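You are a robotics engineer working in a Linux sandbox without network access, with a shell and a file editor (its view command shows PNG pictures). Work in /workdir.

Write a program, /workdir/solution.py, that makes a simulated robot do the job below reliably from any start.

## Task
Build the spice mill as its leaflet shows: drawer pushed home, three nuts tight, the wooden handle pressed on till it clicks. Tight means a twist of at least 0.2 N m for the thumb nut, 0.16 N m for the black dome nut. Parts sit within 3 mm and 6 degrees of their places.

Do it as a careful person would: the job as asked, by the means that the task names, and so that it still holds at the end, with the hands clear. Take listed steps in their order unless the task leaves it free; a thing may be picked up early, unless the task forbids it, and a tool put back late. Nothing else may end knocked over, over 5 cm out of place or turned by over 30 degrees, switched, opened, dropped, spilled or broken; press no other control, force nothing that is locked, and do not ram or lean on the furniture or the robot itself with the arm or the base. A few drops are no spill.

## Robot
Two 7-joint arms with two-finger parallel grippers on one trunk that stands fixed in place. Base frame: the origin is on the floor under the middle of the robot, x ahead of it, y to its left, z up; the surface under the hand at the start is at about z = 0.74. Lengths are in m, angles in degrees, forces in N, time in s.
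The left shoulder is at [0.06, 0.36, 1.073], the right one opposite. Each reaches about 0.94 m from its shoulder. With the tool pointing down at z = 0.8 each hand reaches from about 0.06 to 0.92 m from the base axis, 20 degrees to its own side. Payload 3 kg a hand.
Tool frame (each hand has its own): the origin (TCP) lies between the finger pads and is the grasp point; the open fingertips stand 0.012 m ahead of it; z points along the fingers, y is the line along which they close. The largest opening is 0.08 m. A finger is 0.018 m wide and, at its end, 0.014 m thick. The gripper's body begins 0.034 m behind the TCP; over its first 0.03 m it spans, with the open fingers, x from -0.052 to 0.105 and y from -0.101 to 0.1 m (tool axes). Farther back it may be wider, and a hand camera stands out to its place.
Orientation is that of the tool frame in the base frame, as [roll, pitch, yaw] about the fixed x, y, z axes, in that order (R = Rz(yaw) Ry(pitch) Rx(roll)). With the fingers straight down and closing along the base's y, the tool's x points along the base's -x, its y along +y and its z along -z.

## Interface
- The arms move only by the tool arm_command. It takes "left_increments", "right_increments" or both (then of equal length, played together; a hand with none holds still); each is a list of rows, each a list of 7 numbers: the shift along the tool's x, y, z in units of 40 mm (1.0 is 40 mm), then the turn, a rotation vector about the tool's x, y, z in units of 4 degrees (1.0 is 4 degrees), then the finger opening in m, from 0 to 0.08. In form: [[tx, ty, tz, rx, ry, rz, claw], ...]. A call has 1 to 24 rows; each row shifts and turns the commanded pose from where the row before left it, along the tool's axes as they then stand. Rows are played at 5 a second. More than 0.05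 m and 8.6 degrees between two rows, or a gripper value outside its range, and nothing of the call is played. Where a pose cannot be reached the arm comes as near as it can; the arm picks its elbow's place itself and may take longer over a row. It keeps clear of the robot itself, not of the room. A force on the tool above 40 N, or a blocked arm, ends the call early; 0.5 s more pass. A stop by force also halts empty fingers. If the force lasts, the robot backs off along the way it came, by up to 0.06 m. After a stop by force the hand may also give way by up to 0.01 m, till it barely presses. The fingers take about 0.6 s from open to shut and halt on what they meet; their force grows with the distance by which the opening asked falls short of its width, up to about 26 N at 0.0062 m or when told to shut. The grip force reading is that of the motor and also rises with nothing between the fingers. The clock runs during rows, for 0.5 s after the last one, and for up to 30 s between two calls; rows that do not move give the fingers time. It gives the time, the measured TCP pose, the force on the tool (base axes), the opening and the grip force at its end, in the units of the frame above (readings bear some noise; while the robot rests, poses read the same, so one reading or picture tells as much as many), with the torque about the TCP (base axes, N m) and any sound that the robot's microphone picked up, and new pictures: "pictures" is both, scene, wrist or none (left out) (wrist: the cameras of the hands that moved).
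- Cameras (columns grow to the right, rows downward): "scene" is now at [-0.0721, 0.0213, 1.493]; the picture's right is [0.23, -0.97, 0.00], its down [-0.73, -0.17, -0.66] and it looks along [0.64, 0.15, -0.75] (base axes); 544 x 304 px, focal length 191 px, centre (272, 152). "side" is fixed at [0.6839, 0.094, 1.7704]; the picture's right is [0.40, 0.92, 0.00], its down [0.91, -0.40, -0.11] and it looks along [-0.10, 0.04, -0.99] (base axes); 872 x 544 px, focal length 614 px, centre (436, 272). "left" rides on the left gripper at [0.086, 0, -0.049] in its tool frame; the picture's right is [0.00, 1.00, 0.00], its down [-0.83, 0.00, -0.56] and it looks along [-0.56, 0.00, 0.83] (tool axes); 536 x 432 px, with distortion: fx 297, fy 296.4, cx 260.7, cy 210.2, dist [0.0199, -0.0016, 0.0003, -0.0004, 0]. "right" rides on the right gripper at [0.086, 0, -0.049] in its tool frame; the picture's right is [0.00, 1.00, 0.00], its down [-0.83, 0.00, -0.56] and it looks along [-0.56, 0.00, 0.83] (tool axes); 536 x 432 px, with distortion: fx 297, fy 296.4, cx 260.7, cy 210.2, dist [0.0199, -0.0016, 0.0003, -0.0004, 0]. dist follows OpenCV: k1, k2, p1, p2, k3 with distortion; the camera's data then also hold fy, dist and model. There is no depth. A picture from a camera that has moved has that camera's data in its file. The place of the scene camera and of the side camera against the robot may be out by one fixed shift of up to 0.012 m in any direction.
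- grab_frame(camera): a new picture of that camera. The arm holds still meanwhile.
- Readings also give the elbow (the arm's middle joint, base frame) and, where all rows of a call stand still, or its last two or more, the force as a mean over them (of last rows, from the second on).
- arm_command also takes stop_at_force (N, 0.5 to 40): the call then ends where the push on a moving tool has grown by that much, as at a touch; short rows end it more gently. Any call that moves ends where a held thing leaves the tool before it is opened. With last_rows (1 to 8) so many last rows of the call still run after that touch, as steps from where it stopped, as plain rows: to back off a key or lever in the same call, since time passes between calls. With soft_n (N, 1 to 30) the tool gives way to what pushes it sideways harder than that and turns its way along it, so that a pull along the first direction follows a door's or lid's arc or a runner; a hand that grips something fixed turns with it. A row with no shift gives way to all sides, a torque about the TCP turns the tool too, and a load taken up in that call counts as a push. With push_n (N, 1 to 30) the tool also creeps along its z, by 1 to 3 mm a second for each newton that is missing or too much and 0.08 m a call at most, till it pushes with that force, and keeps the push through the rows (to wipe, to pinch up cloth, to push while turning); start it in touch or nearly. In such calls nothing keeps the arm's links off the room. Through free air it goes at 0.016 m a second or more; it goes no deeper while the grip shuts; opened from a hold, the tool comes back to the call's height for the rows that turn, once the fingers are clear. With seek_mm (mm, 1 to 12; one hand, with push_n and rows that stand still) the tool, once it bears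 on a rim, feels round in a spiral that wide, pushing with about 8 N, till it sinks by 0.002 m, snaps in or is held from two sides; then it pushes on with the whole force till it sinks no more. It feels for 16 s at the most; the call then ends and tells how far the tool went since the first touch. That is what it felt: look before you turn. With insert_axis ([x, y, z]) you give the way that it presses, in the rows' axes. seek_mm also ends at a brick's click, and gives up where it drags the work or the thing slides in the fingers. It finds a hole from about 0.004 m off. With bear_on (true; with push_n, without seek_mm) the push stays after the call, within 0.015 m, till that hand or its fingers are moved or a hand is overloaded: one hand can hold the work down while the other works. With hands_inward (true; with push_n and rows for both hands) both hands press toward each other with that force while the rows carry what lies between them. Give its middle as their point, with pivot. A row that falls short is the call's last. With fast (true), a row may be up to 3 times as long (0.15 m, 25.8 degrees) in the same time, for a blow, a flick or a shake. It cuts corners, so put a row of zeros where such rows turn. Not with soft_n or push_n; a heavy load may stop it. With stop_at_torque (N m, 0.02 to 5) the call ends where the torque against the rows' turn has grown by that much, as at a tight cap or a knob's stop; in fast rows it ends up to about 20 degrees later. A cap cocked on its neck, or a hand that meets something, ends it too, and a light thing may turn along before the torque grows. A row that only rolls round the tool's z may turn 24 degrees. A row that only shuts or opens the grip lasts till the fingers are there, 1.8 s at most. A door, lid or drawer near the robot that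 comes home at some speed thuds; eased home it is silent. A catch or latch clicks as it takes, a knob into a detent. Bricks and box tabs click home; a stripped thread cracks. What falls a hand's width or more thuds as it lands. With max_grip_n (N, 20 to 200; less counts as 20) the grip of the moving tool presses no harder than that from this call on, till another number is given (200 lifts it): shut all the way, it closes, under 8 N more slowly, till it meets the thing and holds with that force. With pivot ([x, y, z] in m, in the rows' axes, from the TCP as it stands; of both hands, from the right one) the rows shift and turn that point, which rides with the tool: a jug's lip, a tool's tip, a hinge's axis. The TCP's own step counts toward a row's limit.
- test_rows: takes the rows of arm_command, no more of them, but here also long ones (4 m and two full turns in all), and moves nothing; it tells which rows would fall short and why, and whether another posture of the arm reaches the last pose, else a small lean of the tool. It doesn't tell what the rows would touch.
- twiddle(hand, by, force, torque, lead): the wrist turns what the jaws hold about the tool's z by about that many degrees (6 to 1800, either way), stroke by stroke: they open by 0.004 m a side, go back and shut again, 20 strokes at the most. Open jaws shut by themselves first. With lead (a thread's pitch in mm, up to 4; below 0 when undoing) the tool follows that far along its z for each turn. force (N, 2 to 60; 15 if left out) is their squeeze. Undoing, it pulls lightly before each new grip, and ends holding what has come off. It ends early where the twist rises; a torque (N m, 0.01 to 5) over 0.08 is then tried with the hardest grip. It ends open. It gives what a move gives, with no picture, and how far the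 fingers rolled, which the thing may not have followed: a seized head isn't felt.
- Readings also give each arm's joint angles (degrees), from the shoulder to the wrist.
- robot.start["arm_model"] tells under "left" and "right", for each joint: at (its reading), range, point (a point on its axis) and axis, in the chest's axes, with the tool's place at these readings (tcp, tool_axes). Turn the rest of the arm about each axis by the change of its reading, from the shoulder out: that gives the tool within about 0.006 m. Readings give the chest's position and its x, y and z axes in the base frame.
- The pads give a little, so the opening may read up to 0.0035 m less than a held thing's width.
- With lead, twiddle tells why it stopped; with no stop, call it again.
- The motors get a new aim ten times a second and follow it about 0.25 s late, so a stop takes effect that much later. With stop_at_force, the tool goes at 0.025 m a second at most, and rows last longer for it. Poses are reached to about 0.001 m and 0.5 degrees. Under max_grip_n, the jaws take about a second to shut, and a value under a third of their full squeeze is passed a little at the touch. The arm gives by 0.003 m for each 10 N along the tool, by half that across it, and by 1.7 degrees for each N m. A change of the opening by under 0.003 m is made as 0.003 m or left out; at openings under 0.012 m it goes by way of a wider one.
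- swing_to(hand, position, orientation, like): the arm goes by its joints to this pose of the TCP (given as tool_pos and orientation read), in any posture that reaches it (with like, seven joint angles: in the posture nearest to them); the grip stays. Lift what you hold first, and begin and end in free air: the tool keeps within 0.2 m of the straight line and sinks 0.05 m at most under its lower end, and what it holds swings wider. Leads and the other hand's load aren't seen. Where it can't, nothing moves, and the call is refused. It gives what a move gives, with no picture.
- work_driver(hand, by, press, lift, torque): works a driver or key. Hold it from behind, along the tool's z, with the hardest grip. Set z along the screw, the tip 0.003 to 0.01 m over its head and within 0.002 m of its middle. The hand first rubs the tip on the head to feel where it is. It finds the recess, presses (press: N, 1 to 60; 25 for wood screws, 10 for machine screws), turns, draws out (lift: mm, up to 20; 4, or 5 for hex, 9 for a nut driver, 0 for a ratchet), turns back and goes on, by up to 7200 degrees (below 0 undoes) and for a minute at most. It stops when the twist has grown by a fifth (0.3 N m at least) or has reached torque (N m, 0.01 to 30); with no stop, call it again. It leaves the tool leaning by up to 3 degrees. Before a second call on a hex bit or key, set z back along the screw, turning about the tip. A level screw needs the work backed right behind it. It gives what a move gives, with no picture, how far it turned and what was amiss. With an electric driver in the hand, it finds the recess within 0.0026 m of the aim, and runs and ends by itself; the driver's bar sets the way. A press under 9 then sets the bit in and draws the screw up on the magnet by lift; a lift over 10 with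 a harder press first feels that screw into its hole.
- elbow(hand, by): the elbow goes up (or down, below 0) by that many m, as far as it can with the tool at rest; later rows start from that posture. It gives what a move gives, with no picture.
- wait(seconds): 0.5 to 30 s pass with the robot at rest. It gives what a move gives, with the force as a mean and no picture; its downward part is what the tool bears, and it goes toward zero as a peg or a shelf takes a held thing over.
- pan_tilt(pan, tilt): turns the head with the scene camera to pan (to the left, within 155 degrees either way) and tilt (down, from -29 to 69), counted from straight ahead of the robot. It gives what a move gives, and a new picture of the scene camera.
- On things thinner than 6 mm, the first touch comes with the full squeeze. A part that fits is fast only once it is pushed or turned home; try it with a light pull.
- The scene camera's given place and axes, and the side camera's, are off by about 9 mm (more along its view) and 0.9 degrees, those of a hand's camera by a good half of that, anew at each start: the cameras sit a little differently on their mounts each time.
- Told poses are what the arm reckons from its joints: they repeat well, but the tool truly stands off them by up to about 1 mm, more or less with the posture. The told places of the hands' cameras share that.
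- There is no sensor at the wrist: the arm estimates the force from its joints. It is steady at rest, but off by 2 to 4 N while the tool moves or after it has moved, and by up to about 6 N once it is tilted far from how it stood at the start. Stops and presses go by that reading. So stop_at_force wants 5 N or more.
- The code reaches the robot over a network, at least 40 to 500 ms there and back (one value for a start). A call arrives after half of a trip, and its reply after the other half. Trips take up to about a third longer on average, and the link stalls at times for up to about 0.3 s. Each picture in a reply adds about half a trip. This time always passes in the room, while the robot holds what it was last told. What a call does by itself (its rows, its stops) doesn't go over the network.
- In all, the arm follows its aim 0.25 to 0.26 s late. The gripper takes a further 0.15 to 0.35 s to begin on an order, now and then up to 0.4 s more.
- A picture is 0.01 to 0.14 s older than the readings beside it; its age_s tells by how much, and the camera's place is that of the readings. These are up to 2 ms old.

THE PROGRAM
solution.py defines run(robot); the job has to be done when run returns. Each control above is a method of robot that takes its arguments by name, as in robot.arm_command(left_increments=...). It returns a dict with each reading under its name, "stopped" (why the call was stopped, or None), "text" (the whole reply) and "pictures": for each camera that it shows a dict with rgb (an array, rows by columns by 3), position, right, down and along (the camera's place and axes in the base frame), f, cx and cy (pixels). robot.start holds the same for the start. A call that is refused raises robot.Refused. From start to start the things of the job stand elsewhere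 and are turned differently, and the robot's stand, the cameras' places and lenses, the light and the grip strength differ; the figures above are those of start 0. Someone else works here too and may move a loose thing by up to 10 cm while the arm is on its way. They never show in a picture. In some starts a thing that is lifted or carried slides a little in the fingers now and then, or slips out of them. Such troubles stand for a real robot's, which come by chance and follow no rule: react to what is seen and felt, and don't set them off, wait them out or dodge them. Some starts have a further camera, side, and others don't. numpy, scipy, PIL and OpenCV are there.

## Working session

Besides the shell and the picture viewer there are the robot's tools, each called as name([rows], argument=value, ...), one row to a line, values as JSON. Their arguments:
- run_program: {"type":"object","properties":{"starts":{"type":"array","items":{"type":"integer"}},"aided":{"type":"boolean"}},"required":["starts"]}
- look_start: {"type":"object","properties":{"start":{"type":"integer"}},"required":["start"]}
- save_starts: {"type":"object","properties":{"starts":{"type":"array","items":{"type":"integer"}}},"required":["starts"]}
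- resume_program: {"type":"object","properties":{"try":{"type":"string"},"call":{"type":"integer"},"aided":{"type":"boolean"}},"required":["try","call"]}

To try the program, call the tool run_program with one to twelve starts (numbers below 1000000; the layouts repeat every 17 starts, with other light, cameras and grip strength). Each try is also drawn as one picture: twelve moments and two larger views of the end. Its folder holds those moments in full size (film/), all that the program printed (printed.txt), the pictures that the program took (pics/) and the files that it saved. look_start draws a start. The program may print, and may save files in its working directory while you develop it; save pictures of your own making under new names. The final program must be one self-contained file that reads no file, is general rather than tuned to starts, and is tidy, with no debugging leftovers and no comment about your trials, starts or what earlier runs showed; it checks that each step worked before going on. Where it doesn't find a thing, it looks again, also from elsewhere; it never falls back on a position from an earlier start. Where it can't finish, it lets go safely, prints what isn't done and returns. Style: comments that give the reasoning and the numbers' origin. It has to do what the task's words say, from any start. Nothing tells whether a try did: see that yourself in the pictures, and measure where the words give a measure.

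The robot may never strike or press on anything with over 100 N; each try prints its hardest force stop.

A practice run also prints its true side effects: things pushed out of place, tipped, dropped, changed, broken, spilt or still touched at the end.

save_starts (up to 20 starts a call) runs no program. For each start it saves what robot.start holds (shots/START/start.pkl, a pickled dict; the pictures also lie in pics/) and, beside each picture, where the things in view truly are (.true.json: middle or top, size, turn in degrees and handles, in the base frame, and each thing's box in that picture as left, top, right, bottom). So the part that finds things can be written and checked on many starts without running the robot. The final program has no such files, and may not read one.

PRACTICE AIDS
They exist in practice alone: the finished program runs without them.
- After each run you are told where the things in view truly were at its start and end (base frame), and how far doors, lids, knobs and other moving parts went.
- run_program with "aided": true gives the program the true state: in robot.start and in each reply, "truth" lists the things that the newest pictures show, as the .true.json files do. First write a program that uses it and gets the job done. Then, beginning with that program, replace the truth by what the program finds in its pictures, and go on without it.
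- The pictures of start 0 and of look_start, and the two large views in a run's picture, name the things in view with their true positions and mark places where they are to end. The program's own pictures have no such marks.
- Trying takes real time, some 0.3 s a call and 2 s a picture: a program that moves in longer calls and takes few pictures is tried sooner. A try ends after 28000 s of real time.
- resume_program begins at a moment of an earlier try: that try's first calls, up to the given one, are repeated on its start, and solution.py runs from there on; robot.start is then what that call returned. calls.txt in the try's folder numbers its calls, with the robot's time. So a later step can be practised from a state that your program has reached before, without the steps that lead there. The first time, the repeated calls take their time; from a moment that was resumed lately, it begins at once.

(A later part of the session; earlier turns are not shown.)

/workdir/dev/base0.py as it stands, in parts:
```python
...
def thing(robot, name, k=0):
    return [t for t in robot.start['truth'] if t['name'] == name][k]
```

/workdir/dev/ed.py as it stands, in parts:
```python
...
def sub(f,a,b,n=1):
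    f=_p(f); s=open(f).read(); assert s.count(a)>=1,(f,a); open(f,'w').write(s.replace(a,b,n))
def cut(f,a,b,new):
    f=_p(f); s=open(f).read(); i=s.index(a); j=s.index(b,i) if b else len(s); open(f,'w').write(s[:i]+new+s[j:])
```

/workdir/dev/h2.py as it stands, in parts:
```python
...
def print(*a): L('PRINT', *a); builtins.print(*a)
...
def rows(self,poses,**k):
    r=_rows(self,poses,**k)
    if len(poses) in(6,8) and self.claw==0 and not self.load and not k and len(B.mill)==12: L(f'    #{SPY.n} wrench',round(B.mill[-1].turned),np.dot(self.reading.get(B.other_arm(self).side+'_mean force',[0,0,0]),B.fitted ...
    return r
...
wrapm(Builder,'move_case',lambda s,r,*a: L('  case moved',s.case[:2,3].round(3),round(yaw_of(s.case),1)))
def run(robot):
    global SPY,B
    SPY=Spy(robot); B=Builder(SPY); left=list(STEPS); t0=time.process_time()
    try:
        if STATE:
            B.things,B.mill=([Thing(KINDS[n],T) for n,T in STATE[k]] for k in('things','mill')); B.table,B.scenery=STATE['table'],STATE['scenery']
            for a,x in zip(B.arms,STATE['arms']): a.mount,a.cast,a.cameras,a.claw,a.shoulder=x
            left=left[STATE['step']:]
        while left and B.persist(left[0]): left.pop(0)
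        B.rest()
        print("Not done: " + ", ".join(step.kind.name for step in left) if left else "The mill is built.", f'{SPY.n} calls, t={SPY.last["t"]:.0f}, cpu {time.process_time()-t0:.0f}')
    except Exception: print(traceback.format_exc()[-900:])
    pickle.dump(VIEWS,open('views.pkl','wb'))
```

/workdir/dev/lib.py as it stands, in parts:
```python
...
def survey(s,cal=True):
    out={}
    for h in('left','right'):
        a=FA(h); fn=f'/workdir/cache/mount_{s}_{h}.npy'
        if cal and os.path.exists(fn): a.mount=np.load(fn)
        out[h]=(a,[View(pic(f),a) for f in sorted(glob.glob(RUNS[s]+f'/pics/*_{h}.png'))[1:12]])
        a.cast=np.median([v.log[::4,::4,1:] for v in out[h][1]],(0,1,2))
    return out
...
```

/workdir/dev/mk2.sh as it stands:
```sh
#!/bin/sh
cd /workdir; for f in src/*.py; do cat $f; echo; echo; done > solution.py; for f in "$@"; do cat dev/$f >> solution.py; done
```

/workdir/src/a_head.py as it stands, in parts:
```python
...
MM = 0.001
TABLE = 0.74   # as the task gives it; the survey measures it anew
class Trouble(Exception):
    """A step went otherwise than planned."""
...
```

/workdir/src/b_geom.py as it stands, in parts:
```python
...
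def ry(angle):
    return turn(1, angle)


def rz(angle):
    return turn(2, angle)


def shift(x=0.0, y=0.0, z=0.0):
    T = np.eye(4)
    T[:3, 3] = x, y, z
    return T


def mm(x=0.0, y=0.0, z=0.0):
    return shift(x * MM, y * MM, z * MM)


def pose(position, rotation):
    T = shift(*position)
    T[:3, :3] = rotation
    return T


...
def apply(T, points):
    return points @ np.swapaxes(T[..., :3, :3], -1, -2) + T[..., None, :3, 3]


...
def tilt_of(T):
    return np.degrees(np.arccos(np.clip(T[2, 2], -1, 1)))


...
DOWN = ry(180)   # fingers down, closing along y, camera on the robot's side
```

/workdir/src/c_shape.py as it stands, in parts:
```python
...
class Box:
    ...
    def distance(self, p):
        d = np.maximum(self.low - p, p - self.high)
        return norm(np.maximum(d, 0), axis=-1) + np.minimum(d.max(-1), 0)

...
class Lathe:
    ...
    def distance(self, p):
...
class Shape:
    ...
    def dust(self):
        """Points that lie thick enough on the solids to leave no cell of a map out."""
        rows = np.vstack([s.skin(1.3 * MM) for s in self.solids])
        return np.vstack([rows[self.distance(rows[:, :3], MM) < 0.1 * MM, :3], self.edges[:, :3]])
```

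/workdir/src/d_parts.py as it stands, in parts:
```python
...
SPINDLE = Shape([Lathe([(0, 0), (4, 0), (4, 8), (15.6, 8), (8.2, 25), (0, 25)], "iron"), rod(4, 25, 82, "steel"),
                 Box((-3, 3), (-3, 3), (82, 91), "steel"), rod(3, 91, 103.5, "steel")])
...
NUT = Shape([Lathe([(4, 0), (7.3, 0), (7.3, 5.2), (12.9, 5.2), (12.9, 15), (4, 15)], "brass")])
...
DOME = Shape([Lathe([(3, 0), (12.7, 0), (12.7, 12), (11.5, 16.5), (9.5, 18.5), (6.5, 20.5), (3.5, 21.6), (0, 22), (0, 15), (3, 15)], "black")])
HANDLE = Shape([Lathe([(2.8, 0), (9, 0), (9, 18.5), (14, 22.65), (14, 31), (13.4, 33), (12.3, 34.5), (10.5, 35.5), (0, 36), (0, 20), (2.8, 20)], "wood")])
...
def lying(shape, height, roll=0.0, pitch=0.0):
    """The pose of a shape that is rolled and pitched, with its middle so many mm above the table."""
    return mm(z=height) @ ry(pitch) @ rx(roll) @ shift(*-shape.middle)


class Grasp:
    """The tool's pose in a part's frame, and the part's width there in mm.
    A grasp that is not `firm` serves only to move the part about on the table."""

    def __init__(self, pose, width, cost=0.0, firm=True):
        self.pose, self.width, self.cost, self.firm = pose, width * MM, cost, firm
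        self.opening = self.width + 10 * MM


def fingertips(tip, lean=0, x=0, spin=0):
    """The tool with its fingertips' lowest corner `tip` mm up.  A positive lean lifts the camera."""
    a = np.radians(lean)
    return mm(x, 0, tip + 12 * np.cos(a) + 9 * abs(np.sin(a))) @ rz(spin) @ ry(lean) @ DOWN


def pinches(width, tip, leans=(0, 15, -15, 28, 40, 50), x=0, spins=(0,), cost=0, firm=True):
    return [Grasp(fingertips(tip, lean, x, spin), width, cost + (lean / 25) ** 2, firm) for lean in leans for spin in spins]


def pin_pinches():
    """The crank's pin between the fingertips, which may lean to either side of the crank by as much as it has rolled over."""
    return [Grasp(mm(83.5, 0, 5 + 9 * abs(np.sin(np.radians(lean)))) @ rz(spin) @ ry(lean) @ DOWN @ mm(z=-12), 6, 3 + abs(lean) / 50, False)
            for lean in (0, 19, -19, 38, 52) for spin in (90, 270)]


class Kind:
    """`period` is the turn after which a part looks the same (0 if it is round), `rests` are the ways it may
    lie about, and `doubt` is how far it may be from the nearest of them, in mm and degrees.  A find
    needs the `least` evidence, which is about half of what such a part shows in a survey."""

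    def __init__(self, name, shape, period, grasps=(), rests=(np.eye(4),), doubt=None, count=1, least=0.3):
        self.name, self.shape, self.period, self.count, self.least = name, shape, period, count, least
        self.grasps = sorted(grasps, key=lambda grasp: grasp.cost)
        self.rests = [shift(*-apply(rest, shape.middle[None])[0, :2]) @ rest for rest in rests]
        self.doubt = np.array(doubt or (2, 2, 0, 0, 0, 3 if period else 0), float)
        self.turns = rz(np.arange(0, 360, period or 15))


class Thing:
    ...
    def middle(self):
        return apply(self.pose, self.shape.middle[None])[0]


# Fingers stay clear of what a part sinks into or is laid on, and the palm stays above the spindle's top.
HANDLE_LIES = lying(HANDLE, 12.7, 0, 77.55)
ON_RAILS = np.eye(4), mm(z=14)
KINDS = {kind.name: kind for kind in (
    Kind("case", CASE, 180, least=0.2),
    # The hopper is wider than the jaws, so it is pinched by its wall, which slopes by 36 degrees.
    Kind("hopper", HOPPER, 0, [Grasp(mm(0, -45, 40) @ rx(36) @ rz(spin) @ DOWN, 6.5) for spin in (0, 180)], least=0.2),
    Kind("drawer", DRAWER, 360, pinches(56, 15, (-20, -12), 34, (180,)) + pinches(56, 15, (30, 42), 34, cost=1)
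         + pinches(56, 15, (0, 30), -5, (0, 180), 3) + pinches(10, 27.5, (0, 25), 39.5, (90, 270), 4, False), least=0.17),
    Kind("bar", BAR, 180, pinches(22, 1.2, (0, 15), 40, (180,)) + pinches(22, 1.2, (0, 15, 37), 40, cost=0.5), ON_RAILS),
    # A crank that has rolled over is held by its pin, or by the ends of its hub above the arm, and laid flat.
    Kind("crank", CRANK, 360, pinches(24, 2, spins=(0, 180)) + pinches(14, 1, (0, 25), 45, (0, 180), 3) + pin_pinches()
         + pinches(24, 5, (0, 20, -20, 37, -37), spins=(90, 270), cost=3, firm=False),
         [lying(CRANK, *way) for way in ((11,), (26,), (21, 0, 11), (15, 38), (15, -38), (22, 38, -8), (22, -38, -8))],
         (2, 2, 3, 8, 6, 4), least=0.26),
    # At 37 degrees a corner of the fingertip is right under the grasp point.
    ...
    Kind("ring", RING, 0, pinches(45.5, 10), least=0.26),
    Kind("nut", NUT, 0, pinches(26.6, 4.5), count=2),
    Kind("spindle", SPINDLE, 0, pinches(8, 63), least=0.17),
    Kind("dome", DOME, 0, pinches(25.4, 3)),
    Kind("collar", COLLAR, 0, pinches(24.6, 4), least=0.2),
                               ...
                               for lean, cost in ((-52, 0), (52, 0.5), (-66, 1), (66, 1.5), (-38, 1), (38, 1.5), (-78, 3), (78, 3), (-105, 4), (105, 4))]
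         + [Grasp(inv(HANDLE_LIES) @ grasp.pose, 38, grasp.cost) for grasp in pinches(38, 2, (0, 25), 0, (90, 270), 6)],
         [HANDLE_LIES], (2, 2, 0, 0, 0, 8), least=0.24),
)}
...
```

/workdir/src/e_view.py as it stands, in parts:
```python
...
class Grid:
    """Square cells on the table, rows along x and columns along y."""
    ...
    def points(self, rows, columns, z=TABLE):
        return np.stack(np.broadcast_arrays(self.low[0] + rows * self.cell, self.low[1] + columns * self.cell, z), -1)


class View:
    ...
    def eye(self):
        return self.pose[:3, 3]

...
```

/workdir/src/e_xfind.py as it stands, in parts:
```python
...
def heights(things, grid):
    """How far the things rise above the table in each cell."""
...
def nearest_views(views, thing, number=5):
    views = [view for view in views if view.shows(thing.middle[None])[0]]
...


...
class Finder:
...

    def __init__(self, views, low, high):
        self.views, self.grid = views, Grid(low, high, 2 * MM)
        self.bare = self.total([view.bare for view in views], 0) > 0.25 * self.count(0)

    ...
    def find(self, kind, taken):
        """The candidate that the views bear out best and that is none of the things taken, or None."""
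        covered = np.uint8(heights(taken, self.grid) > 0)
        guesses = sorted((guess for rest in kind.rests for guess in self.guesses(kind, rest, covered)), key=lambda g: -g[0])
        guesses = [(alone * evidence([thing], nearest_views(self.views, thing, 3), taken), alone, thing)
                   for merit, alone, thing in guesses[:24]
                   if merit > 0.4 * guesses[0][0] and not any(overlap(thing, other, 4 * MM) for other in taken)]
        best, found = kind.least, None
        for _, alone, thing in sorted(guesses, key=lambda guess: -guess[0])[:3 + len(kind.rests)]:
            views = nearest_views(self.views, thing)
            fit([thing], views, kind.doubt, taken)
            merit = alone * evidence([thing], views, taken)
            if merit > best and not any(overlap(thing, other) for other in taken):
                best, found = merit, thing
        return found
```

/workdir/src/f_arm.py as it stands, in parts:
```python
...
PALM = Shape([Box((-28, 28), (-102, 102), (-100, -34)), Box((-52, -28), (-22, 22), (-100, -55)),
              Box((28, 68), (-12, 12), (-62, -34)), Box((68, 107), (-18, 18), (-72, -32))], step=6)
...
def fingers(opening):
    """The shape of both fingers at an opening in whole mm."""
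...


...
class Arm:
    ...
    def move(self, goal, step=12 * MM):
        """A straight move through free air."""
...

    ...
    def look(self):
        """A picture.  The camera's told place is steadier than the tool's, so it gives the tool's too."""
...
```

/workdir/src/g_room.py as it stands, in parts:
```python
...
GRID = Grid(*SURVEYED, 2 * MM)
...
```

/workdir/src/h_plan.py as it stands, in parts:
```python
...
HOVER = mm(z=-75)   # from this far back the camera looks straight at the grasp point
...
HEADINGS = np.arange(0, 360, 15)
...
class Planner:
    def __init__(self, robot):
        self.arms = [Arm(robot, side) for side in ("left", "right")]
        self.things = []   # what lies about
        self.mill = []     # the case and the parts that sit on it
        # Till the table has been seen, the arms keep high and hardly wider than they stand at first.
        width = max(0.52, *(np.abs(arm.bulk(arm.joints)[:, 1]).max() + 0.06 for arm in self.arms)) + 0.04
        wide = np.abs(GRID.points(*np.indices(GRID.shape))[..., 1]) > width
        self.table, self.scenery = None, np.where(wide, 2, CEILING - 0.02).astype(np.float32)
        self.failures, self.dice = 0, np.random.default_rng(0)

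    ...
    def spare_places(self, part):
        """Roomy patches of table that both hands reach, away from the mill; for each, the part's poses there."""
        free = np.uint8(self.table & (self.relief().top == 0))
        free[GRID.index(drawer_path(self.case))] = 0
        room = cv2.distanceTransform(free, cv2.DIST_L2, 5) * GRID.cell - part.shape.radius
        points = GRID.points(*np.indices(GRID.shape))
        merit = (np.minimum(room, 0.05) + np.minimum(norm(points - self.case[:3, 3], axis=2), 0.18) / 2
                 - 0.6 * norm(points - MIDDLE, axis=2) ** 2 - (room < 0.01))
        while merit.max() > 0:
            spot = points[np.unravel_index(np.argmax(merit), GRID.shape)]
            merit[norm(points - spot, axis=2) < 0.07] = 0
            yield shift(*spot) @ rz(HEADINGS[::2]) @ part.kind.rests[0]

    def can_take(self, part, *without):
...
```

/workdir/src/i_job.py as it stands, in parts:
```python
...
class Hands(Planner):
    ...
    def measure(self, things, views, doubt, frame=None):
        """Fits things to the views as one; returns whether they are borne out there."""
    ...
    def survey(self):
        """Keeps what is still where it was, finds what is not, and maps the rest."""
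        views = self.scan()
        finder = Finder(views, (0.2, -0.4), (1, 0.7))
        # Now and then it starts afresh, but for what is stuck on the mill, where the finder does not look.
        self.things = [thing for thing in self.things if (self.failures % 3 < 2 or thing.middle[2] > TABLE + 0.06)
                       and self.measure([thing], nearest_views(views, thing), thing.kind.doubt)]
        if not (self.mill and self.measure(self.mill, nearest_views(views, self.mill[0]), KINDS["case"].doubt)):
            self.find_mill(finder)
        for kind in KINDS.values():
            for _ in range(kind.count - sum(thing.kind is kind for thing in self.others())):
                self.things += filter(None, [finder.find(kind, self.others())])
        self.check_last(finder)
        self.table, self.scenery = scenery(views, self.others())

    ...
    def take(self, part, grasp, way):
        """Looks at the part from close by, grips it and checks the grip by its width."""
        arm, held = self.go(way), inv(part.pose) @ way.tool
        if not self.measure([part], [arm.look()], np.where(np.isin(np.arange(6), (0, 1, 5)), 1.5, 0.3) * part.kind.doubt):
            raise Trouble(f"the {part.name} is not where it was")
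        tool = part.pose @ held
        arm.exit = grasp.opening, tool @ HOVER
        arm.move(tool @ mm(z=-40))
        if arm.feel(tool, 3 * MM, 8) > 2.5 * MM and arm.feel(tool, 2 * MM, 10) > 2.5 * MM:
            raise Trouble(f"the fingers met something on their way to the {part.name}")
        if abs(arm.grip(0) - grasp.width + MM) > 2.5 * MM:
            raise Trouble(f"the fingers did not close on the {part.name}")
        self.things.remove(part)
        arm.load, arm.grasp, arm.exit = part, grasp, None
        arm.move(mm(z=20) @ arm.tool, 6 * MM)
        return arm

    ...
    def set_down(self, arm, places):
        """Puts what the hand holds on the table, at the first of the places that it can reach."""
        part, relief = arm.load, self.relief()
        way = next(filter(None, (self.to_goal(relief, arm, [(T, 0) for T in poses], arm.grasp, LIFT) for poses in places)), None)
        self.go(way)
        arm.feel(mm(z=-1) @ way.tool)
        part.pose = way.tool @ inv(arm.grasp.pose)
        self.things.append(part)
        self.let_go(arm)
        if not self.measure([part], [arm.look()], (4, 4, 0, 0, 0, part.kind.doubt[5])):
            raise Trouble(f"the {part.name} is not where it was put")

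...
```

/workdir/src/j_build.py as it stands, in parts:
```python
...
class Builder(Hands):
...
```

```bash
cd /workdir/dev && cat ed.py && cat lib.py | head -40 && cat short.sh && cat > e1.py <<'EOF'
exec(open('/workdir/dev/ed.py').read())
sub('d_parts','''class Grasp:
''','''def on_side(a, b):
    """The pose of a round part that lies on two (radius, height) points of its outline, the first at the origin."""
    return ry(np.degrees(np.arctan2(b[1] - a[1], b[0] - a[0]))) @ mm(-a[0], 0, -a[1])


class Grasp:
''')
sub('d_parts','''def pin_pinches():''','''def side_pinches(rest, width, x, leans=(50, 40, -21, 25, 0), spins=(0, 180), cost=6):
    """Pinches of a part that lies on its side.  To stand it up, the hand has to lean both there and on the mill."""
    return [Grasp(inv(rest) @ fingertips(1.5, lean, x, spin), width, cost + rank / 2) for rank, lean in enumerate(leans) for spin in spins]


def pin_pinches():''')
sub('d_parts','''    """`period` is the turn after which a part looks the same (0 if it is round), `rests` are the ways it may
    lie about, and `doubt` is how far it may be from the nearest of them, in mm and degrees.  A find
    needs the `least` evidence, which is about half of what such a part shows in a survey."""

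    def __init__(self, name, shape, period, grasps=(), rests=(np.eye(4),), doubt=None, count=1, least=0.3):
        self.name, self.shape, self.period, self.count, self.least = name, shape, period, count, least
        self.grasps = sorted(grasps, key=lambda grasp: grasp.cost)
        self.rests = [shift(*-apply(rest, shape.middle[None])[0, :2]) @ rest for rest in rests]
        self.doubt = np.array(doubt or (2, 2, 0, 0, 0, 3 if period else 0), float)
        self.turns''','''    """`period` is the turn after which a part looks the same (0 if it is round).  `rests` are the ways it may
    lie about, and `tumbles` further ones once it has been handled.  A find needs the `least` evidence,
    which is about half of what such a part shows in a survey."""

    def __init__(self, name, shape, period, grasps=(), rests=(np.eye(4),), tumbles=(), count=1, least=0.3):
        self.name, self.shape, self.period, self.count, self.least = name, shape, period, count, least
        self.grasps = sorted(grasps, key=lambda grasp: grasp.cost)
        self.rests, self.tumbles = ([shift(*-apply(T, shape.middle[None])[0, :2]) @ T for T in poses] for poses in (rests, tumbles))
        self.turns''')
sub('d_parts','''        return apply(self.pose, self.shape.middle[None])[0]
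''','''        return apply(self.pose, self.shape.middle[None])[0]

    @property
    def doubt(self):
        """How far it may be from where the finder puts it, in mm and degrees.  The crank may lean on other things."""
        heading = 3 if self.kind.period else 8 if tilt_of(self.pose) > 20 else 0
        return np.array((2, 2, 3, 8, 6, 4) if self.name == "crank" else (2, 2, 0, 0, 0, heading), float)
''')
sub('d_parts','''HANDLE_LIES = lying(HANDLE, 12.7, 0, 77.55)
''','''HANDLE_LIES, SPINDLE_LIES = on_side((9, 0), (14, 22.65)), on_side((15.6, 8), (3, 103.5))
NUT_LIES, DOME_LIES = on_side((12.9, 5.2), (12.9, 15)), on_side((12.7, 0), (12.7, 12))
''')
sub('d_parts','''for spin in (0, 180)], least=0.2),
    Kind("drawer"''','''for spin in (0, 180)],
         tumbles=[on_side((29, 0), (46, 38))], least=0.2),
    Kind("drawer"''')
sub('d_parts',''' (22, -38, -8))],
         (2, 2, 3, 8, 6, 4), least=0.26),''',''' (22, -38, -8))], least=0.26),''')
sub('d_parts','''    Kind("nut", NUT, 0, pinches(26.6, 4.5), count=2),
    Kind("spindle", SPINDLE, 0, pinches(8, 63), least=0.17),
    Kind("dome", DOME, 0, pinches(25.4, 3)),''','''    Kind("nut", NUT, 0, pinches(26.6, 4.5) + side_pinches(NUT_LIES, 26.6, 7), tumbles=[NUT_LIES, on_side((7.3, 0), (12.9, 5.2))], count=2),
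    Kind("spindle", SPINDLE, 0, pinches(8, 63) + side_pinches(SPINDLE_LIES, 8, 44), tumbles=[SPINDLE_LIES], least=0.17),
    Kind("dome", DOME, 0, pinches(25.4, 3) + side_pinches(DOME_LIES, 25.4, 12), tumbles=[DOME_LIES]),''')
sub('d_parts','''         + [Grasp(inv(HANDLE_LIES) @ grasp.pose, 38, grasp.cost) for grasp in pinches(38, 2, (0, 25), 0, (90, 270), 6)],
         [HANDLE_LIES], (2, 2, 0, 0, 0, 8), least=0.24),''','''         + side_pinches(HANDLE_LIES, 38, 15.6, (0, 25), (90, 270)), [HANDLE_LIES], [np.eye(4)], least=0.24),''')
sub('e_xfind','''    def __init__(self, views, low, high):
        self.views, self.grid = views, Grid(low, high, 2 * MM)''','''    def __init__(self, views, handled):
        self.views, self.handled, self.grid = views, handled, Grid((0.2, -0.4), (1, 0.7), 2 * MM)''')
sub('e_xfind','''        covered = np.uint8(heights(taken, self.grid) > 0)
        guesses = sorted((guess for rest in kind.rests for''','''        covered, rests = np.uint8(heights(taken, self.grid) > 0), kind.rests + kind.tumbles * (kind in self.handled)
        guesses = sorted((guess for rest in rests for''')
sub('e_xfind','''[:3 + len(kind.rests)]''','''[:3 + len(rests)]''')
sub('e_xfind','''views, kind.doubt, taken)''','''views, thing.doubt, taken)''')
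sub('h_plan','''        self.mill = []     # the case and the parts that sit on it
''','''        self.mill = []     # the case and the parts that sit on it
        self.handled = set()   # the kinds of part that the fingers have touched
''')
sub('h_plan','''        while merit.max() > 0:
            spot = points[np.unravel_index(np.argmax(merit), GRID.shape)]
            merit[norm(points - spot, axis=2) < 0.07] = 0
            yield shift(*spot) @ rz(HEADINGS[::2]) @ part.kind.rests[0]
''','''        spots = []
        while merit.max() > 0:
            spots.append(points[np.unravel_index(np.argmax(merit), GRID.shape)])
            merit[norm(points - spots[-1], axis=2) < 0.07] = 0
        return [shift(*spot) @ rz(HEADINGS[::2]) @ rest for rest in part.kind.rests[:1] + part.kind.tumbles[:1] for spot in spots]
''')
sub('i_job','''        finder = Finder(views, (0.2, -0.4), (1, 0.7))
        # Now and then it starts afresh, but for what is stuck on the mill, where the finder does not look.
        self.things = [thing for thing in self.things if (self.failures % 3 < 2 or thing.middle[2] > TABLE + 0.06)
                       and self.measure([thing], nearest_views(views, thing), thing.kind.doubt)]
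        if not (self.mill and self.measure(self.mill, nearest_views(views, self.mill[0]), KINDS["case"].doubt)):''','''        finder = Finder(views, self.handled)
        # What was handled is found afresh, and now and then all is, but for what is stuck on the mill, where the finder does not look.
        self.things = [thing for thing in self.things
                       if (self.failures % 3 < 2 and thing.kind not in self.handled or thing.middle[2] > TABLE + 0.06)
                       and self.measure([thing], nearest_views(views, thing), thing.doubt)]
        if not (self.mill and self.measure(self.mill, nearest_views(views, self.mill[0]), self.mill[0].doubt)):''')
sub('i_job','''1.5, 0.3) * part.kind.doubt):''','''1.5, 0.3) * part.doubt):''')
sub('i_job','''        tool = part.pose @ held
        arm.exit = grasp.opening, tool @ HOVER
        arm.move(tool @ mm(z=-40))''','''        tool = part.pose @ held
        self.handled.add(part.kind)
        arm.exit = grasp.opening, tool @ HOVER
        arm.move(tool @ mm(z=-40))''')
sub('i_job','''            raise Trouble(f"the fingers did not close on the {part.name}")
        self.things''','''            raise Trouble(f"the fingers closed to {arm.opening / MM:.1f} mm, which is not the {part.name}'s width")
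        self.things''')
sub('i_job','''(4, 4, 0, 0, 0, part.kind.doubt[5])''','''(4, 4, 0, 0, 0, part.doubt[5])''')
EOF
python e1.py; grep -n "kind.doubt\|\.doubt" ../src/*.py | cut -c1-150
```

```text
import os
os.chdir('/workdir')
def _p(f): return f if os.path.exists(f) else f'src/{f}.py'
def sub(f,a,b,n=1):
    f=_p(f); s=open(f).read(); assert s.count(a)>=1,(f,a); open(f,'w').write(s.replace(a,b,n))
def cut(f,a,b,new):
    f=_p(f); s=open(f).read(); i=s.index(a); j=s.index(b,i) if b else len(s); open(f,'w').write(s[:i]+new+s[j:])
import glob,json,time,sys,os,pickle
from u import ld,montage,truth,start,offset
for f in sorted(glob.glob('/workdir/src/*.py')):
    if os.path.basename(f)[0] in globals().get('ONLY','abcdefgh'): exec(compile(open(f).read(),f,'exec'))
RUNS={int(r.split('start')[1]):r for r in sorted(glob.glob('/workdir/runs/02[013]_*'))+open('/workdir/cache/runs.txt').read().split()}
class FA:
    def __init__(s,side): s.side=side; s.mount=np.eye(4); s.opening=.08; s.wood=np.zeros(3)
def pic(f):
    p=json.load(open(f[:-4]+'.json')); p['rgb']=cv2.imread(f)[...,::-1].copy(); return p
def survey(s,cal=True):
    out={}
    for h in('left','right'):
        a=FA(h); fn=f'/workdir/cache/mount_{s}_{h}.npy'
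        if cal and os.path.exists(fn): a.mount=np.load(fn)
        out[h]=(a,[View(pic(f),a) for f in sorted(glob.glob(RUNS[s]+f'/pics/*_{h}.png'))[1:12]])
        a.cast=np.median([v.log[::4,::4,1:] for v in out[h][1]],(0,1,2))
    return out
VERB=False
class Th:
    def __init__(s,name,shape,pose): s.name,s.shape,s.pose=name,shape,pose
SH={'mill case':CASE,'mill drawer':DRAWER,'grinding ring':RING,'mill spindle':SPINDLE,'copper hopper':HOPPER,'bridge bar':BAR,'nylon washer':WASHER,'steel collar':COLLAR,'red crank':CRANK,'thumb nut':NUT,'black dome nut':DOME,'wooden crank handle':HANDLE,'mill parts rest':REST,'spindle holder':HOLDER}
def truths(s):
    out=[]
    for t in truth(s):
        if t['name'] in SH:
            sh=SH[t['name']]; out.append(Th(t['name'],sh,shift(*t['centre'])@rz(t['yaw'])@shift(*-sh.middle))); out[-1].t=t
    return out
def overlay(v,things,others=(),size=300,gain=1.5):
    o=Outline(things,v,others)
    if len(o.points)<3: return np.zeros((size,size,3),np.uint8)
    uv=v.project(o.points); c=(uv.min(0)+uv.max(0))/2; S=size/(np.ptp(uv,axis=0).max()*1.1+14)
    M=np.array([[S,0,size/2-S*c[0]],[0,S,size/2-S*c[1]]]); im=np.clip(cv2.warpAffine(v.rgb,M,(size,size),flags=cv2.INTER_CUBIC)*gain,0,255).astype(np.uint8)
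    for p in uv@M[:,:2].T+M[:,2]: cv2.circle(im,tuple(np.round(p*16).astype(int)),12,(0,255,255),-1,shift=4)
    return im
def nearest(V,t,n=4):
    c=apply(t.pose,t.shape.middle[None]); return sorted([v for v in V if v.shows(c)[0]],key=lambda v:norm(v.eye-c[0]))[:n]
NM={'case':'mill case','drawer':'mill drawer','ring':'grinding ring','spindle':'mill spindle','hopper':'copper hopper','bar':'bridge bar','washer':'nylon washer','collar':'steel collar','crank':'red crank','nut':'thumb nut','dome':'black dome nut','handle':'wooden crank handle','rest':'mill parts rest','holder':'spindle holder'}
def off(s,t):
    d=[norm(np.array(x['centre'])-t.middle)*1e3 for x in truth(s) if x['name']==NM[t.name]]; return min(d) if d else -1
def found(s): return [Thing(KINDS[n],T) for n,T in ld(f'/workdir/cache/found{s}.pkl')]
#!/bin/sh
# the unusual lines of a run's log
for d in /workdir/runs/$1*; do echo "## $(basename $d)"; awk '
/^==/ {step=$4; next}
/PRINT|REFUSED|case move|set down|survey missing \[.[a-z]|NO |Traceback/ {print step": "substr($0,1,150); next}
/feel short/ {if ($4>3) printf "%s:f%s ", step, $4; next}
/twiddle/ {printf "tw%s ", $NF; next}
/arm_command|swing_to/ {if ($0 !~ /torque/) print step": "substr($0,1,170); next}
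/   crank / {last=$0}
END {print last}' $d/log.txt; done
../src/e_xfind.py:131:            fit([thing], views, thing.doubt, taken)
../src/i_job.py:73:                       and self.measure([thing], nearest_views(views, thing), thing.doubt)]
../src/i_job.py:74:        if not (self.mill and self.measure(self.mill, nearest_views(views, self.mill[0]), self.mill[0].doubt)):
../src/i_job.py:119:        if not self.measure([part], [arm.look()], np.where(np.isin(np.arange(6), (0, 1, 5)), 1.5, 0.3) * part.doubt):
../src/i_job.py:149:        if not self.measure([part], [arm.look()], (4, 4, 0, 0, 0, part.doubt[5])):
```

```bash
cd /workdir/dev && cat > gchk.py <<'EOF'
exec(open('lib.py').read())
for K in KINDS.values():
    for g in K.grasps:
        F=fingers(round(g.opening/MM)); pts=np.vstack([F.dust]); P=PALM.dust[::3]
        df=min(K.shape.distance(apply(g.pose@mm(z=-b),pts)).min() for b in(0,5,10,20,30,45))
        dp=min(K.shape.distance(apply(g.pose@mm(z=-b),P)).min() for b in(0,10,30))
        # width met by the pads
        x,z=np.meshgrid(np.arange(-9,9.1,.5),np.arange(-6,12.1,.5)); ys=np.arange(-40,40,.25)
        p=np.stack(np.broadcast_arrays(x[...,None],ys,z[...,None]),-1)*MM; ins=K.shape.distance(apply(g.pose,p.reshape(-1,3)),MM).reshape(p.shape[:-1])<0
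        ins&=np.abs(ys)<g.opening/MM/2
        hi=np.where(ins,ys,-99).max(-1); lo=np.where(ins,ys,99).min(-1); m=hi>hi.max()-.3
        print(f'{K.name:8s} lean {tilt_of(g.pose@DOWN):4.0f} cam {"up" if g.pose[2,0]>.01 else "dn" if g.pose[2,0]<-.01 else "--"} w{g.width/MM:.1f} met {hi.max()-lo.min():.1f} off {(hi.max()+lo.min())/2:.1f} patch x {x[m].min():.0f}..{x[m].max():.0f} z {z[m].min():.0f}..{z[m].max():.0f} finger {df*1e3:.1f} palm {dp*1e3:.1f} cost {g.cost:.1f}', '' if g.firm else 'soft', '<<<' if df<.003 or dp<.003 or abs(hi.max()-lo.min()-g.width/MM)>1.5 else '')
EOF
python gchk.py | grep -v "ring\|collar" | awk '{k=$1; if ($NF=="<<<" || k=="spindle" || k=="nut" || k=="dome" || k=="handle") print}'
```

```text
drawer   lean    0 cam -- w10.0 met 9.8 off 0.1 patch x -9..9 z 4..12 finger 0.2 palm 30.0 cost 4.0 soft <<<
drawer   lean    0 cam -- w10.0 met 9.8 off -0.1 patch x -9..9 z 4..12 finger 0.2 palm 30.0 cost 4.0 soft <<<
drawer   lean   25 cam up w10.0 met 9.8 off 0.1 patch x -9..9 z 4..12 finger 0.0 palm 28.4 cost 5.0 soft <<<
drawer   lean   25 cam up w10.0 met 9.8 off -0.1 patch x -9..9 z 4..12 finger 0.0 palm 28.4 cost 5.0 soft <<<
crank    lean    0 cam -- w6.0 met 5.5 off 0.0 patch x -2..2 z -4..12 finger 1.0 palm 29.0 cost 3.0 soft <<<
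crank    lean    0 cam -- w6.0 met 5.5 off 0.0 patch x -2..2 z -4..12 finger 1.0 palm 29.0 cost 3.0 soft <<<
crank    lean    0 cam -- w24.0 met 23.5 off 0.0 patch x -9..9 z 8..12 finger 1.0 palm 29.0 cost 3.0 soft <<<
crank    lean    0 cam -- w24.0 met 24.0 off 0.0 patch x -9..9 z 8..12 finger 1.0 palm 29.0 cost 3.0 soft <<<
crank    lean   19 cam up w6.0 met 5.5 off 0.0 patch x -2..6 z -2..12 finger 1.5 palm 30.0 cost 3.4 soft <<<
crank    lean   19 cam up w6.0 met 5.5 off 0.0 patch x -2..6 z -2..12 finger 1.5 palm 30.0 cost 3.4 soft <<<
crank    lean   19 cam dn w6.0 met 5.5 off 0.0 patch x -6..2 z -2..12 finger 1.5 palm 30.0 cost 3.4 soft <<<
crank    lean   19 cam dn w6.0 met 5.5 off 0.0 patch x -6..2 z -2..12 finger 1.5 palm 30.0 cost 3.4 soft <<<
crank    lean   20 cam up w24.0 met 23.5 off 0.0 patch x -9..6 z 7..12 finger 1.0 palm 30.0 cost 3.6 soft <<<
crank    lean   20 cam up w24.0 met 24.0 off 0.0 patch x -9..6 z 7..12 finger 1.0 palm 30.0 cost 3.6 soft <<<
crank    lean   20 cam dn w24.0 met 23.5 off 0.0 patch x -6..9 z 7..12 finger 1.0 palm 30.0 cost 3.6 soft <<<
crank    lean   20 cam dn w24.0 met 24.0 off 0.0 patch x -6..9 z 7..12 finger 1.0 palm 30.0 cost 3.6 soft <<<
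crank    lean   38 cam up w6.0 met 5.5 off 0.0 patch x -2..8 z 2..12 finger 1.0 palm 30.0 cost 3.8 soft <<<
crank    lean   38 cam up w6.0 met 5.5 off 0.0 patch x -2..8 z 2..12 finger 1.0 palm 30.0 cost 3.8 soft <<<
crank    lean   50 cam up w24.0 met 23.5 off 0.0 patch x -9..1 z 0..12 finger 5.0 palm -2.7 cost 4.0  <<<
crank    lean   52 cam up w6.0 met 5.5 off 0.0 patch x -2..8 z 5..12 finger 1.0 palm 30.0 cost 4.0 soft <<<
crank    lean   52 cam up w6.0 met 5.5 off 0.0 patch x -2..8 z 5..12 finger 1.0 palm 30.0 cost 4.0 soft <<<
crank    lean   37 cam up w24.0 met 23.5 off 0.0 patch x -9..-1 z 6..12 finger 1.0 palm 30.0 cost 5.2 soft <<<
crank    lean   37 cam up w24.0 met 24.0 off 0.0 patch x -9..-1 z 6..12 finger 1.0 palm 30.0 cost 5.2 soft <<<
crank    lean   37 cam dn w24.0 met 23.5 off 0.0 patch x 1..9 z 6..12 finger 1.0 palm 30.0 cost 5.2 soft <<<
crank    lean   37 cam dn w24.0 met 24.0 off 0.0 patch x 1..9 z 6..12 finger 1.0 palm 30.0 cost 5.2 soft <<<
nut      lean    0 cam -- w26.6 met 25.5 off 0.0 patch x -3..3 z 2..11 finger 5.6 palm 30.0 cost 0.0  
nut      lean   15 cam up w26.6 met 25.5 off 0.0 patch x -6..2 z 3..12 finger 5.6 palm 30.0 cost 0.4  
nut      lean   15 cam dn w26.6 met 25.5 off 0.0 patch x -2..6 z 3..12 finger 5.6 palm 30.0 cost 0.4  
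nut      lean   28 cam up w26.6 met 25.5 off 0.0 patch x -9..0 z 3..12 finger 5.6 palm 30.0 cost 1.3  
nut      lean   40 cam up w26.6 met 25.5 off 0.0 patch x -9..-0 z 2..12 finger 5.6 palm 29.1 cost 2.6  
nut      lean   50 cam up w26.6 met 25.5 off 0.0 patch x -9..-2 z 0..11 finger 5.6 palm 26.8 cost 4.0  
nut      lean   40 cam dn w26.6 met 25.5 off 0.0 patch x -6..4 z -2..9 finger 5.6 palm 25.6 cost 6.0  
nut      lean  140 cam up w26.6 met 25.5 off 0.0 patch x -9..2 z -5..6 finger 5.6 palm 22.0 cost 6.0  
nut      lean   50 cam dn w26.6 met 25.5 off 0.0 patch x -6..4 z -1..10 finger 5.6 palm 25.1 cost 6.5  
nut      lean  130 cam up w26.6 met 25.5 off 0.0 patch x -9..2 z -4..6 finger 5.6 palm 22.4 cost 6.5  
nut      lean  111 cam dn w26.6 met 25.5 off 0.0 patch x -2..8 z -2..6 finger 5.6 palm 22.3 cost 7.0  
nut      lean   69 cam up w26.6 met 25.5 off 0.0 patch x -6..4 z -1..8 finger 5.6 palm 23.8 cost 7.0  
nut      lean   65 cam dn w26.6 met 25.5 off 0.0 patch x -5..6 z -1..8 finger 5.6 palm 24.1 cost 7.5  
nut      lean  115 cam up w26.6 met 25.5 off 0.0 patch x -8..2 z -2..6 finger 5.6 palm 22.3 cost 7.5  
nut      lean   90 cam dn w26.6 met 25.5 off 0.0 patch x -2..7 z -2..4 finger 5.6 palm 21.7 cost 8.0  
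nut      lean   90 cam up w26.6 met 25.5 off 0.0 patch x -7..2 z -2..4 finger 5.6 palm 21.7 cost 8.0  
spindle  lean    0 cam -- w8.0 met 7.5 off 0.0 patch x -2..2 z -6..12 finger 5.0 palm 5.5 cost 0.0  
spindle  lean   15 cam up w8.0 met 7.5 off 0.0 patch x -5..3 z -5..12 finger 5.0 palm 7.6 cost 0.4  
spindle  lean   15 cam dn w8.0 met 7.5 off 0.0 patch x -3..5 z -5..12 finger 5.0 palm 7.6 cost 0.4  
spindle  lean   28 cam up w8.0 met 7.5 off 0.0 patch x -8..4 z -4..12 finger 5.0 palm 10.0 cost 1.3  
spindle  lean   40 cam up w8.0 met 7.5 off 0.0 patch x -9..4 z -4..12 finger 5.0 palm 12.5 cost 2.6  
spindle  lean   50 cam up w8.0 met 7.5 off 0.0 patch x -9..4 z -4..10 finger 5.0 palm 15.1 cost 4.0  
spindle  lean   48 cam dn w8.0 met 7.5 off 0.0 patch x -9..6 z -2..12 finger 5.0 palm 9.8 cost 6.0  
spindle  lean  148 cam up w8.0 met 7.5 off 0.0 patch x -9..2 z -6..12 finger 5.0 palm -3.5 cost 6.0  <<<
spindle  lean   58 cam dn w8.0 met 7.5 off 0.0 patch x -9..9 z 0..12 finger 5.0 palm 17.5 cost 6.5  
spindle  lean  138 cam up w8.0 met 7.5 off 0.0 patch x -9..4 z -3..12 finger 5.0 palm -1.4 cost 6.5  <<<
spindle  lean  119 cam dn w8.0 met 7.5 off 0.0 patch x -9..9 z 0..12 finger 5.0 palm 5.8 cost 7.0  
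spindle  lean   77 cam up w8.0 met 7.5 off 0.0 patch x -9..9 z 2..10 finger 5.0 palm 24.4 cost 7.0  
spindle  lean   73 cam dn w8.0 met 7.5 off 0.0 patch x -9..9 z 2..11 finger 5.0 palm 26.7 cost 7.5  
spindle  lean  123 cam up w8.0 met 7.5 off 0.0 patch x -9..9 z -0..12 finger 5.0 palm 4.6 cost 7.5  
spindle  lean   98 cam dn w8.0 met 7.5 off 0.0 patch x -9..9 z 0..6 finger 5.0 palm 16.6 cost 8.0  
spindle  lean   98 cam up w8.0 met 7.5 off 0.0 patch x -9..9 z 0..6 finger 5.0 palm 20.7 cost 8.0  
dome     lean    0 cam -- w25.4 met 25.0 off 0.0 patch x -3..3 z 2..12 finger 4.8 palm 27.0 cost 0.0  
dome     lean   15 cam up w25.4 met 25.0 off 0.0 patch x -6..2 z 4..12 finger 4.8 palm 28.6 cost 0.4  
dome     lean   15 cam dn w25.4 met 25.0 off 0.0 patch x -2..6 z 4..12 finger 4.8 palm 28.6 cost 0.4  
dome     lean   28 cam up w25.4 met 25.0 off 0.0 patch x -9..0 z 4..12 finger 4.8 palm 28.6 cost 1.3  
dome     lean   40 cam up w25.4 met 25.0 off 0.0 patch x -9..-2 z 2..12 finger 4.8 palm 27.5 cost 2.6  
dome     lean   50 cam up w25.4 met 25.0 off 0.0 patch x -9..-2 z 2..12 finger 4.8 palm 25.9 cost 4.0  
dome     lean   40 cam dn w25.4 met 25.0 off 0.0 patch x -5..7 z 0..12 finger 4.8 palm 25.1 cost 6.0  
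dome     lean  140 cam up w25.4 met 25.0 off 0.0 patch x -9..-0 z -6..4 finger 4.8 palm 18.8 cost 6.0  
dome     lean   50 cam dn w25.4 met 25.0 off 0.0 patch x -4..8 z 0..12 finger 4.8 palm 25.2 cost 6.5  
dome     lean  130 cam up w25.4 met 25.0 off 0.0 patch x -9..-0 z -6..5 finger 4.8 palm 19.5 cost 6.5  
dome     lean  111 cam dn w25.4 met 25.0 off 0.0 patch x -0..9 z -4..6 finger 4.8 palm 20.9 cost 7.0  
dome     lean   69 cam up w25.4 met 25.0 off 0.0 patch x -9..2 z 0..10 finger 4.8 palm 24.7 cost 7.0  
dome     lean   65 cam dn w25.4 met 25.0 off 0.0 patch x -3..9 z 0..11 finger 4.8 palm 24.8 cost 7.5  
dome     lean  115 cam up w25.4 met 25.0 off 0.0 patch x -9..0 z -4..6 finger 4.8 palm 20.6 cost 7.5  
dome     lean   90 cam dn w25.4 met 25.0 off 0.0 patch x -2..9 z -2..4 finger 4.8 palm 22.1 cost 8.0  
dome     lean   90 cam up w25.4 met 25.0 off 0.0 patch x -9..2 z -2..4 finger 4.8 palm 22.1 cost 8.0  
handle   lean   52 cam dn w28.0 met 27.5 off 0.0 patch x -5..6 z -2..8 finger 5.0 palm 22.2 cost 0.0  
handle   lean   52 cam up w28.0 met 27.5 off 0.0 patch x -6..5 z -2..8 finger 5.0 palm 22.2 cost 0.5  
handle   lean   66 cam dn w28.0 met 27.5 off 0.0 patch x -6..5 z -2..8 finger 5.0 palm 21.8 cost 1.0  
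handle   lean   38 cam dn w28.0 met 27.5 off 0.0 patch x -5..5 z -2..8 finger 5.0 palm 23.0 cost 1.0  
handle   lean   66 cam up w28.0 met 27.5 off 0.0 patch x -5..6 z -2..8 finger 5.0 palm 21.8 cost 1.5  
handle   lean   38 cam up w28.0 met 27.5 off 0.0 patch x -5..5 z -2..8 finger 5.0 palm 23.0 cost 1.5  
handle   lean   78 cam dn w28.0 met 27.5 off 0.0 patch x -6..5 z -2..6 finger 5.0 palm 22.0 cost 3.0  
handle   lean   78 cam up w28.0 met 27.5 off 0.0 patch x -5..6 z -2..6 finger 5.0 palm 22.0 cost 3.0  
handle   lean  105 cam dn w28.0 met 27.5 off 0.0 patch x -6..5 z -2..7 finger 5.0 palm 20.8 cost 4.0  
handle   lean  105 cam up w28.0 met 27.5 off 0.0 patch x -5..6 z -2..7 finger 5.0 palm 20.8 cost 4.0  
handle   lean   78 cam -- w38.0 met 38.5 off 0.0 patch x -6..6 z -4..-2 finger 4.5 palm 18.4 cost 6.0  
handle   lean   78 cam -- w38.0 met 38.5 off 0.0 patch x -6..6 z 6..8 finger 4.5 palm 18.4 cost 6.0  
handle   lean   79 cam up w38.0 met 38.5 off 0.0 patch x -5..4 z -2..2 finger 4.5 palm 20.9 cost 6.5  
handle   lean   79 cam up w38.0 met 38.5 off 0.0 patch x -8..2 z 6..10 finger 4.5 palm 20.9 cost 6.5  
```

```bash
cd /workdir/dev && cat > e1.py <<'EOF'
exec(open('/workdir/dev/ed.py').read())
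cut('d_parts','def side_pinches','def pin_pinches','''def side_pinches(rest, width, x, slants=((50, 0), (40, 0), (-21, 180), (25, 0), (0, 0), (0, 180), (25, 180))):
    """Pinches of a part that lies on its side.  To stand it up, the hand has to lean both there and on the mill."""
    return [Grasp(inv(rest) @ fingertips(1.5, lean, x, spin), width, 6 + rank / 2) for rank, (lean, spin) in enumerate(slants)]


''')
sub('d_parts','''15.6, (0, 25), (90, 270))''','''15.6, product((0, 25), (90, 270)))''')
sub('d_parts','''pinches(24, 2, spins=(0, 180)) + pinches(14, 1, (0, 25), 45, (0, 180), 3) + pin_pinches()
         + pinches(24, 5,''','''pinches(24, 2, (0, 15, -15, 28, 40)) + pinches(24, 2, spins=(180,)) + pinches(14, 1, (0, 25), 45, (0, 180), 3)
         + pin_pinches() + pinches(24, 5,''')
sub('dev/h2.py','''def run(robot):''','''TOPPLE={}
_take=Builder.take
def take(self,part,grasp,way):
    arm=_take(self,part,grasp,way)
    if part.name in TOPPLE:
        a=TOPPLE.pop(part.name); arm.move(mm(z=8*(a>45))@arm.tool@ry(a-tilt_of(arm.tool@DOWN)))
        arm.claw=.06; arm.load=None; arm.rows([arm.tool]*6); arm.move(mm(z=60)@arm.tool); raise Trouble('test drop')
    return arm
Builder.take=take
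def run(robot):''')
EOF
python e1.py; export OMP_NUM_THREADS=1 OPENBLAS_NUM_THREADS=1; (python sim.py 3 > /tmp/a.txt 2>&1 & python sim.py 9 > /tmp/b.txt 2>&1; wait; cat /tmp/a.txt /tmp/b.txt); echo "TOPPLE={'spindle':25,'nut':65,'dome':70}" > o1.py; ./mk2.sh h2.py o1.py
```

```text
3 OK 45s h0.26 ASIDE drawer [0.32 0.07]; ASIDE crank [0.4  0.03]; az30; az0
9 OK 115s h0.29 case [0.62 0.1 ] -115 -> [0.54 0.11] -90; ASIDE crank [0.35 0.03]; az30; ASIDE handle [ 0.41 -0.04]; az0
```

run_program(starts=[1,5], aided=true)

```text
start 1: the program ran to its end; ended at 263 s after 185 calls; force stops 0; side effects: none; picture: runs/037_start1/film.png
truly, at the start (base frame, m): mill case middle [0.512, 0.049, 0.802], turned -165.0 degrees; mill drawer middle [0.701, 0.131, 0.758], turned -12.0 degrees; grinding ring middle [0.57, 0.183, 0.751], turned 152.0 degrees; mill spindle middle [0.566, 0.425, 0.792], turned 45.0 degrees; copper hopper middle [0.663, 0.462, 0.76], turned -14.0 degrees; bridge bar middle [0.597, -0.13, 0.758], turned -85.0 degrees; nylon washer middle [0.709, -0.09, 0.756], turned -85.0 degrees; steel collar middle [0.345, 0.35, 0.748], turned -6.0 degrees; red crank middle [0.492, -0.097, 0.751], turned 114.0 degrees; thumb nut middle [0.616, 0.342, 0.747], turned 131.0 degrees; thumb nut middle [0.809, 0.394, 0.747], turned -124.0 degrees; black dome nut middle [0.598, 0.262, 0.751], turned 100.0 degrees; wooden crank handle middle [0.776, 0.009, 0.753], turned -95.0 degrees; spindle holder middle [0.505, 0.35, 0.749], turned -90.0 degrees; brass post middle [0.5, -0.319, 0.787], turned -90.0 degrees; mill parts rest middle [0.652, -0.125, 0.747], turned -85.0 degrees
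truly, at the end (base frame, m): mill case middle [0.512, 0.049, 0.802], turned -165.0 degrees; mill drawer middle [0.701, 0.131, 0.758], turned -12.0 degrees; grinding ring middle [0.57, 0.183, 0.751], turned 152.0 degrees; mill spindle middle [0.566, 0.425, 0.792], turned 45.0 degrees; copper hopper middle [0.663, 0.462, 0.76], turned -14.0 degrees; bridge bar middle [0.597, -0.13, 0.758], turned -85.0 degrees; nylon washer middle [0.709, -0.09, 0.756], turned -85.0 degrees; steel collar middle [0.345, 0.35, 0.748], turned -6.0 degrees; red crank middle [0.492, -0.097, 0.751], turned 114.0 degrees; thumb nut middle [0.616, 0.342, 0.747], turned 131.0 degrees; thumb nut middle [0.809, 0.394, 0.747], turned -124.0 degrees; black dome nut middle [0.598, 0.262, 0.751], turned 100.0 degrees; wooden crank handle middle [0.776, 0.009, 0.753], turned -95.0 degrees; brass post middle [0.5, -0.363, 0.787], turned -90.0 degrees; brass post middle [0.5, -0.319, 0.787], turned -90.0 degrees; brass post middle [0.5, -0.407, 0.787], turned -90.0 degrees
Attempt 1 at the drawer failed: the case's open end is not in sight.
Attempt 2 at the drawer failed: the case's open end is not in sight.
Attempt 3 at the drawer failed: the case's open end is not in sight.
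Attempt 4 at the drawer failed: the case's open end is not in sight.
Not done: drawer, ring, spindle, hopper, bar, nut, nut, washer, collar, crank, dome, handle 185 calls, t=263, cpu 71

start 5: the program ran to its end; ended at 261 s after 185 calls; force stops 0; side effects: none; picture: runs/037_start5/film.png
truly, at the start (base frame, m): mill case middle [0.51, -0.015, 0.802], turned 1.0 degrees; mill drawer middle [0.415, 0.21, 0.758], turned -95.0 degrees; grinding ring middle [0.662, 0.349, 0.751], turned -114.0 degrees; mill spindle middle [0.556, 0.363, 0.792], turned -174.0 degrees; copper hopper middle [0.693, 0.129, 0.76], turned -175.0 degrees; bridge bar middle [0.626, -0.149, 0.758], turned -91.0 degrees; nylon washer middle [0.741, -0.121, 0.756], turned -91.0 degrees; steel collar middle [0.642, 0.22, 0.748], turned -61.0 degrees; red crank middle [0.724, -0.074, 0.751], turned -149.0 degrees; thumb nut middle [0.411, 0.472, 0.747], turned -54.0 degrees; thumb nut middle [0.764, 0.282, 0.747], turned 68.0 degrees; black dome nut middle [0.531, 0.206, 0.751], turned 154.0 degrees; wooden crank handle middle [0.642, 0.044, 0.753], turned 69.0 degrees; mill parts rest middle [0.681, -0.15, 0.747], turned -91.0 degrees; brass post middle [0.5, -0.319, 0.787], turned -90.0 degrees; spindle holder middle [0.505, 0.35, 0.749], turned -90.0 degrees
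truly, at the end (base frame, m): mill case middle [0.51, -0.015, 0.802], turned 1.0 degrees; mill drawer middle [0.415, 0.21, 0.758], turned -95.0 degrees; grinding ring middle [0.662, 0.349, 0.751], turned -114.0 degrees; mill spindle middle [0.556, 0.363, 0.792], turned -174.0 degrees; copper hopper middle [0.693, 0.129, 0.76], turned -175.0 degrees; bridge bar middle [0.626, -0.149, 0.758], turned -91.0 degrees; nylon washer middle [0.741, -0.121, 0.756], turned -91.0 degrees; steel collar middle [0.642, 0.22, 0.748], turned -61.0 degrees; red crank middle [0.724, -0.074, 0.751], turned -149.0 degrees; thumb nut middle [0.411, 0.472, 0.747], turned -54.0 degrees; thumb nut middle [0.764, 0.282, 0.747], turned 68.0 degrees; black dome nut middle [0.531, 0.206, 0.751], turned 154.0 degrees; wooden crank handle middle [0.642, 0.044, 0.753], turned 69.0 degrees; brass post middle [0.5, -0.363, 0.787], turned -90.0 degrees; brass post middle [0.5, -0.319, 0.787], turned -90.0 degrees; brass post middle [0.5, -0.407, 0.787], turned -90.0 degrees
Attempt 1 at the drawer failed: the case's open end is not in sight.
Attempt 2 at the drawer failed: the case's open end is not in sight.
Attempt 3 at the drawer failed: the case's open end is not in sight.
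Attempt 4 at the drawer failed: the case's open end is not in sight.
Not done: drawer, ring, spindle, hopper, bar, nut, nut, washer, collar, crank, dome, handle 185 calls, t=261, cpu 67
```

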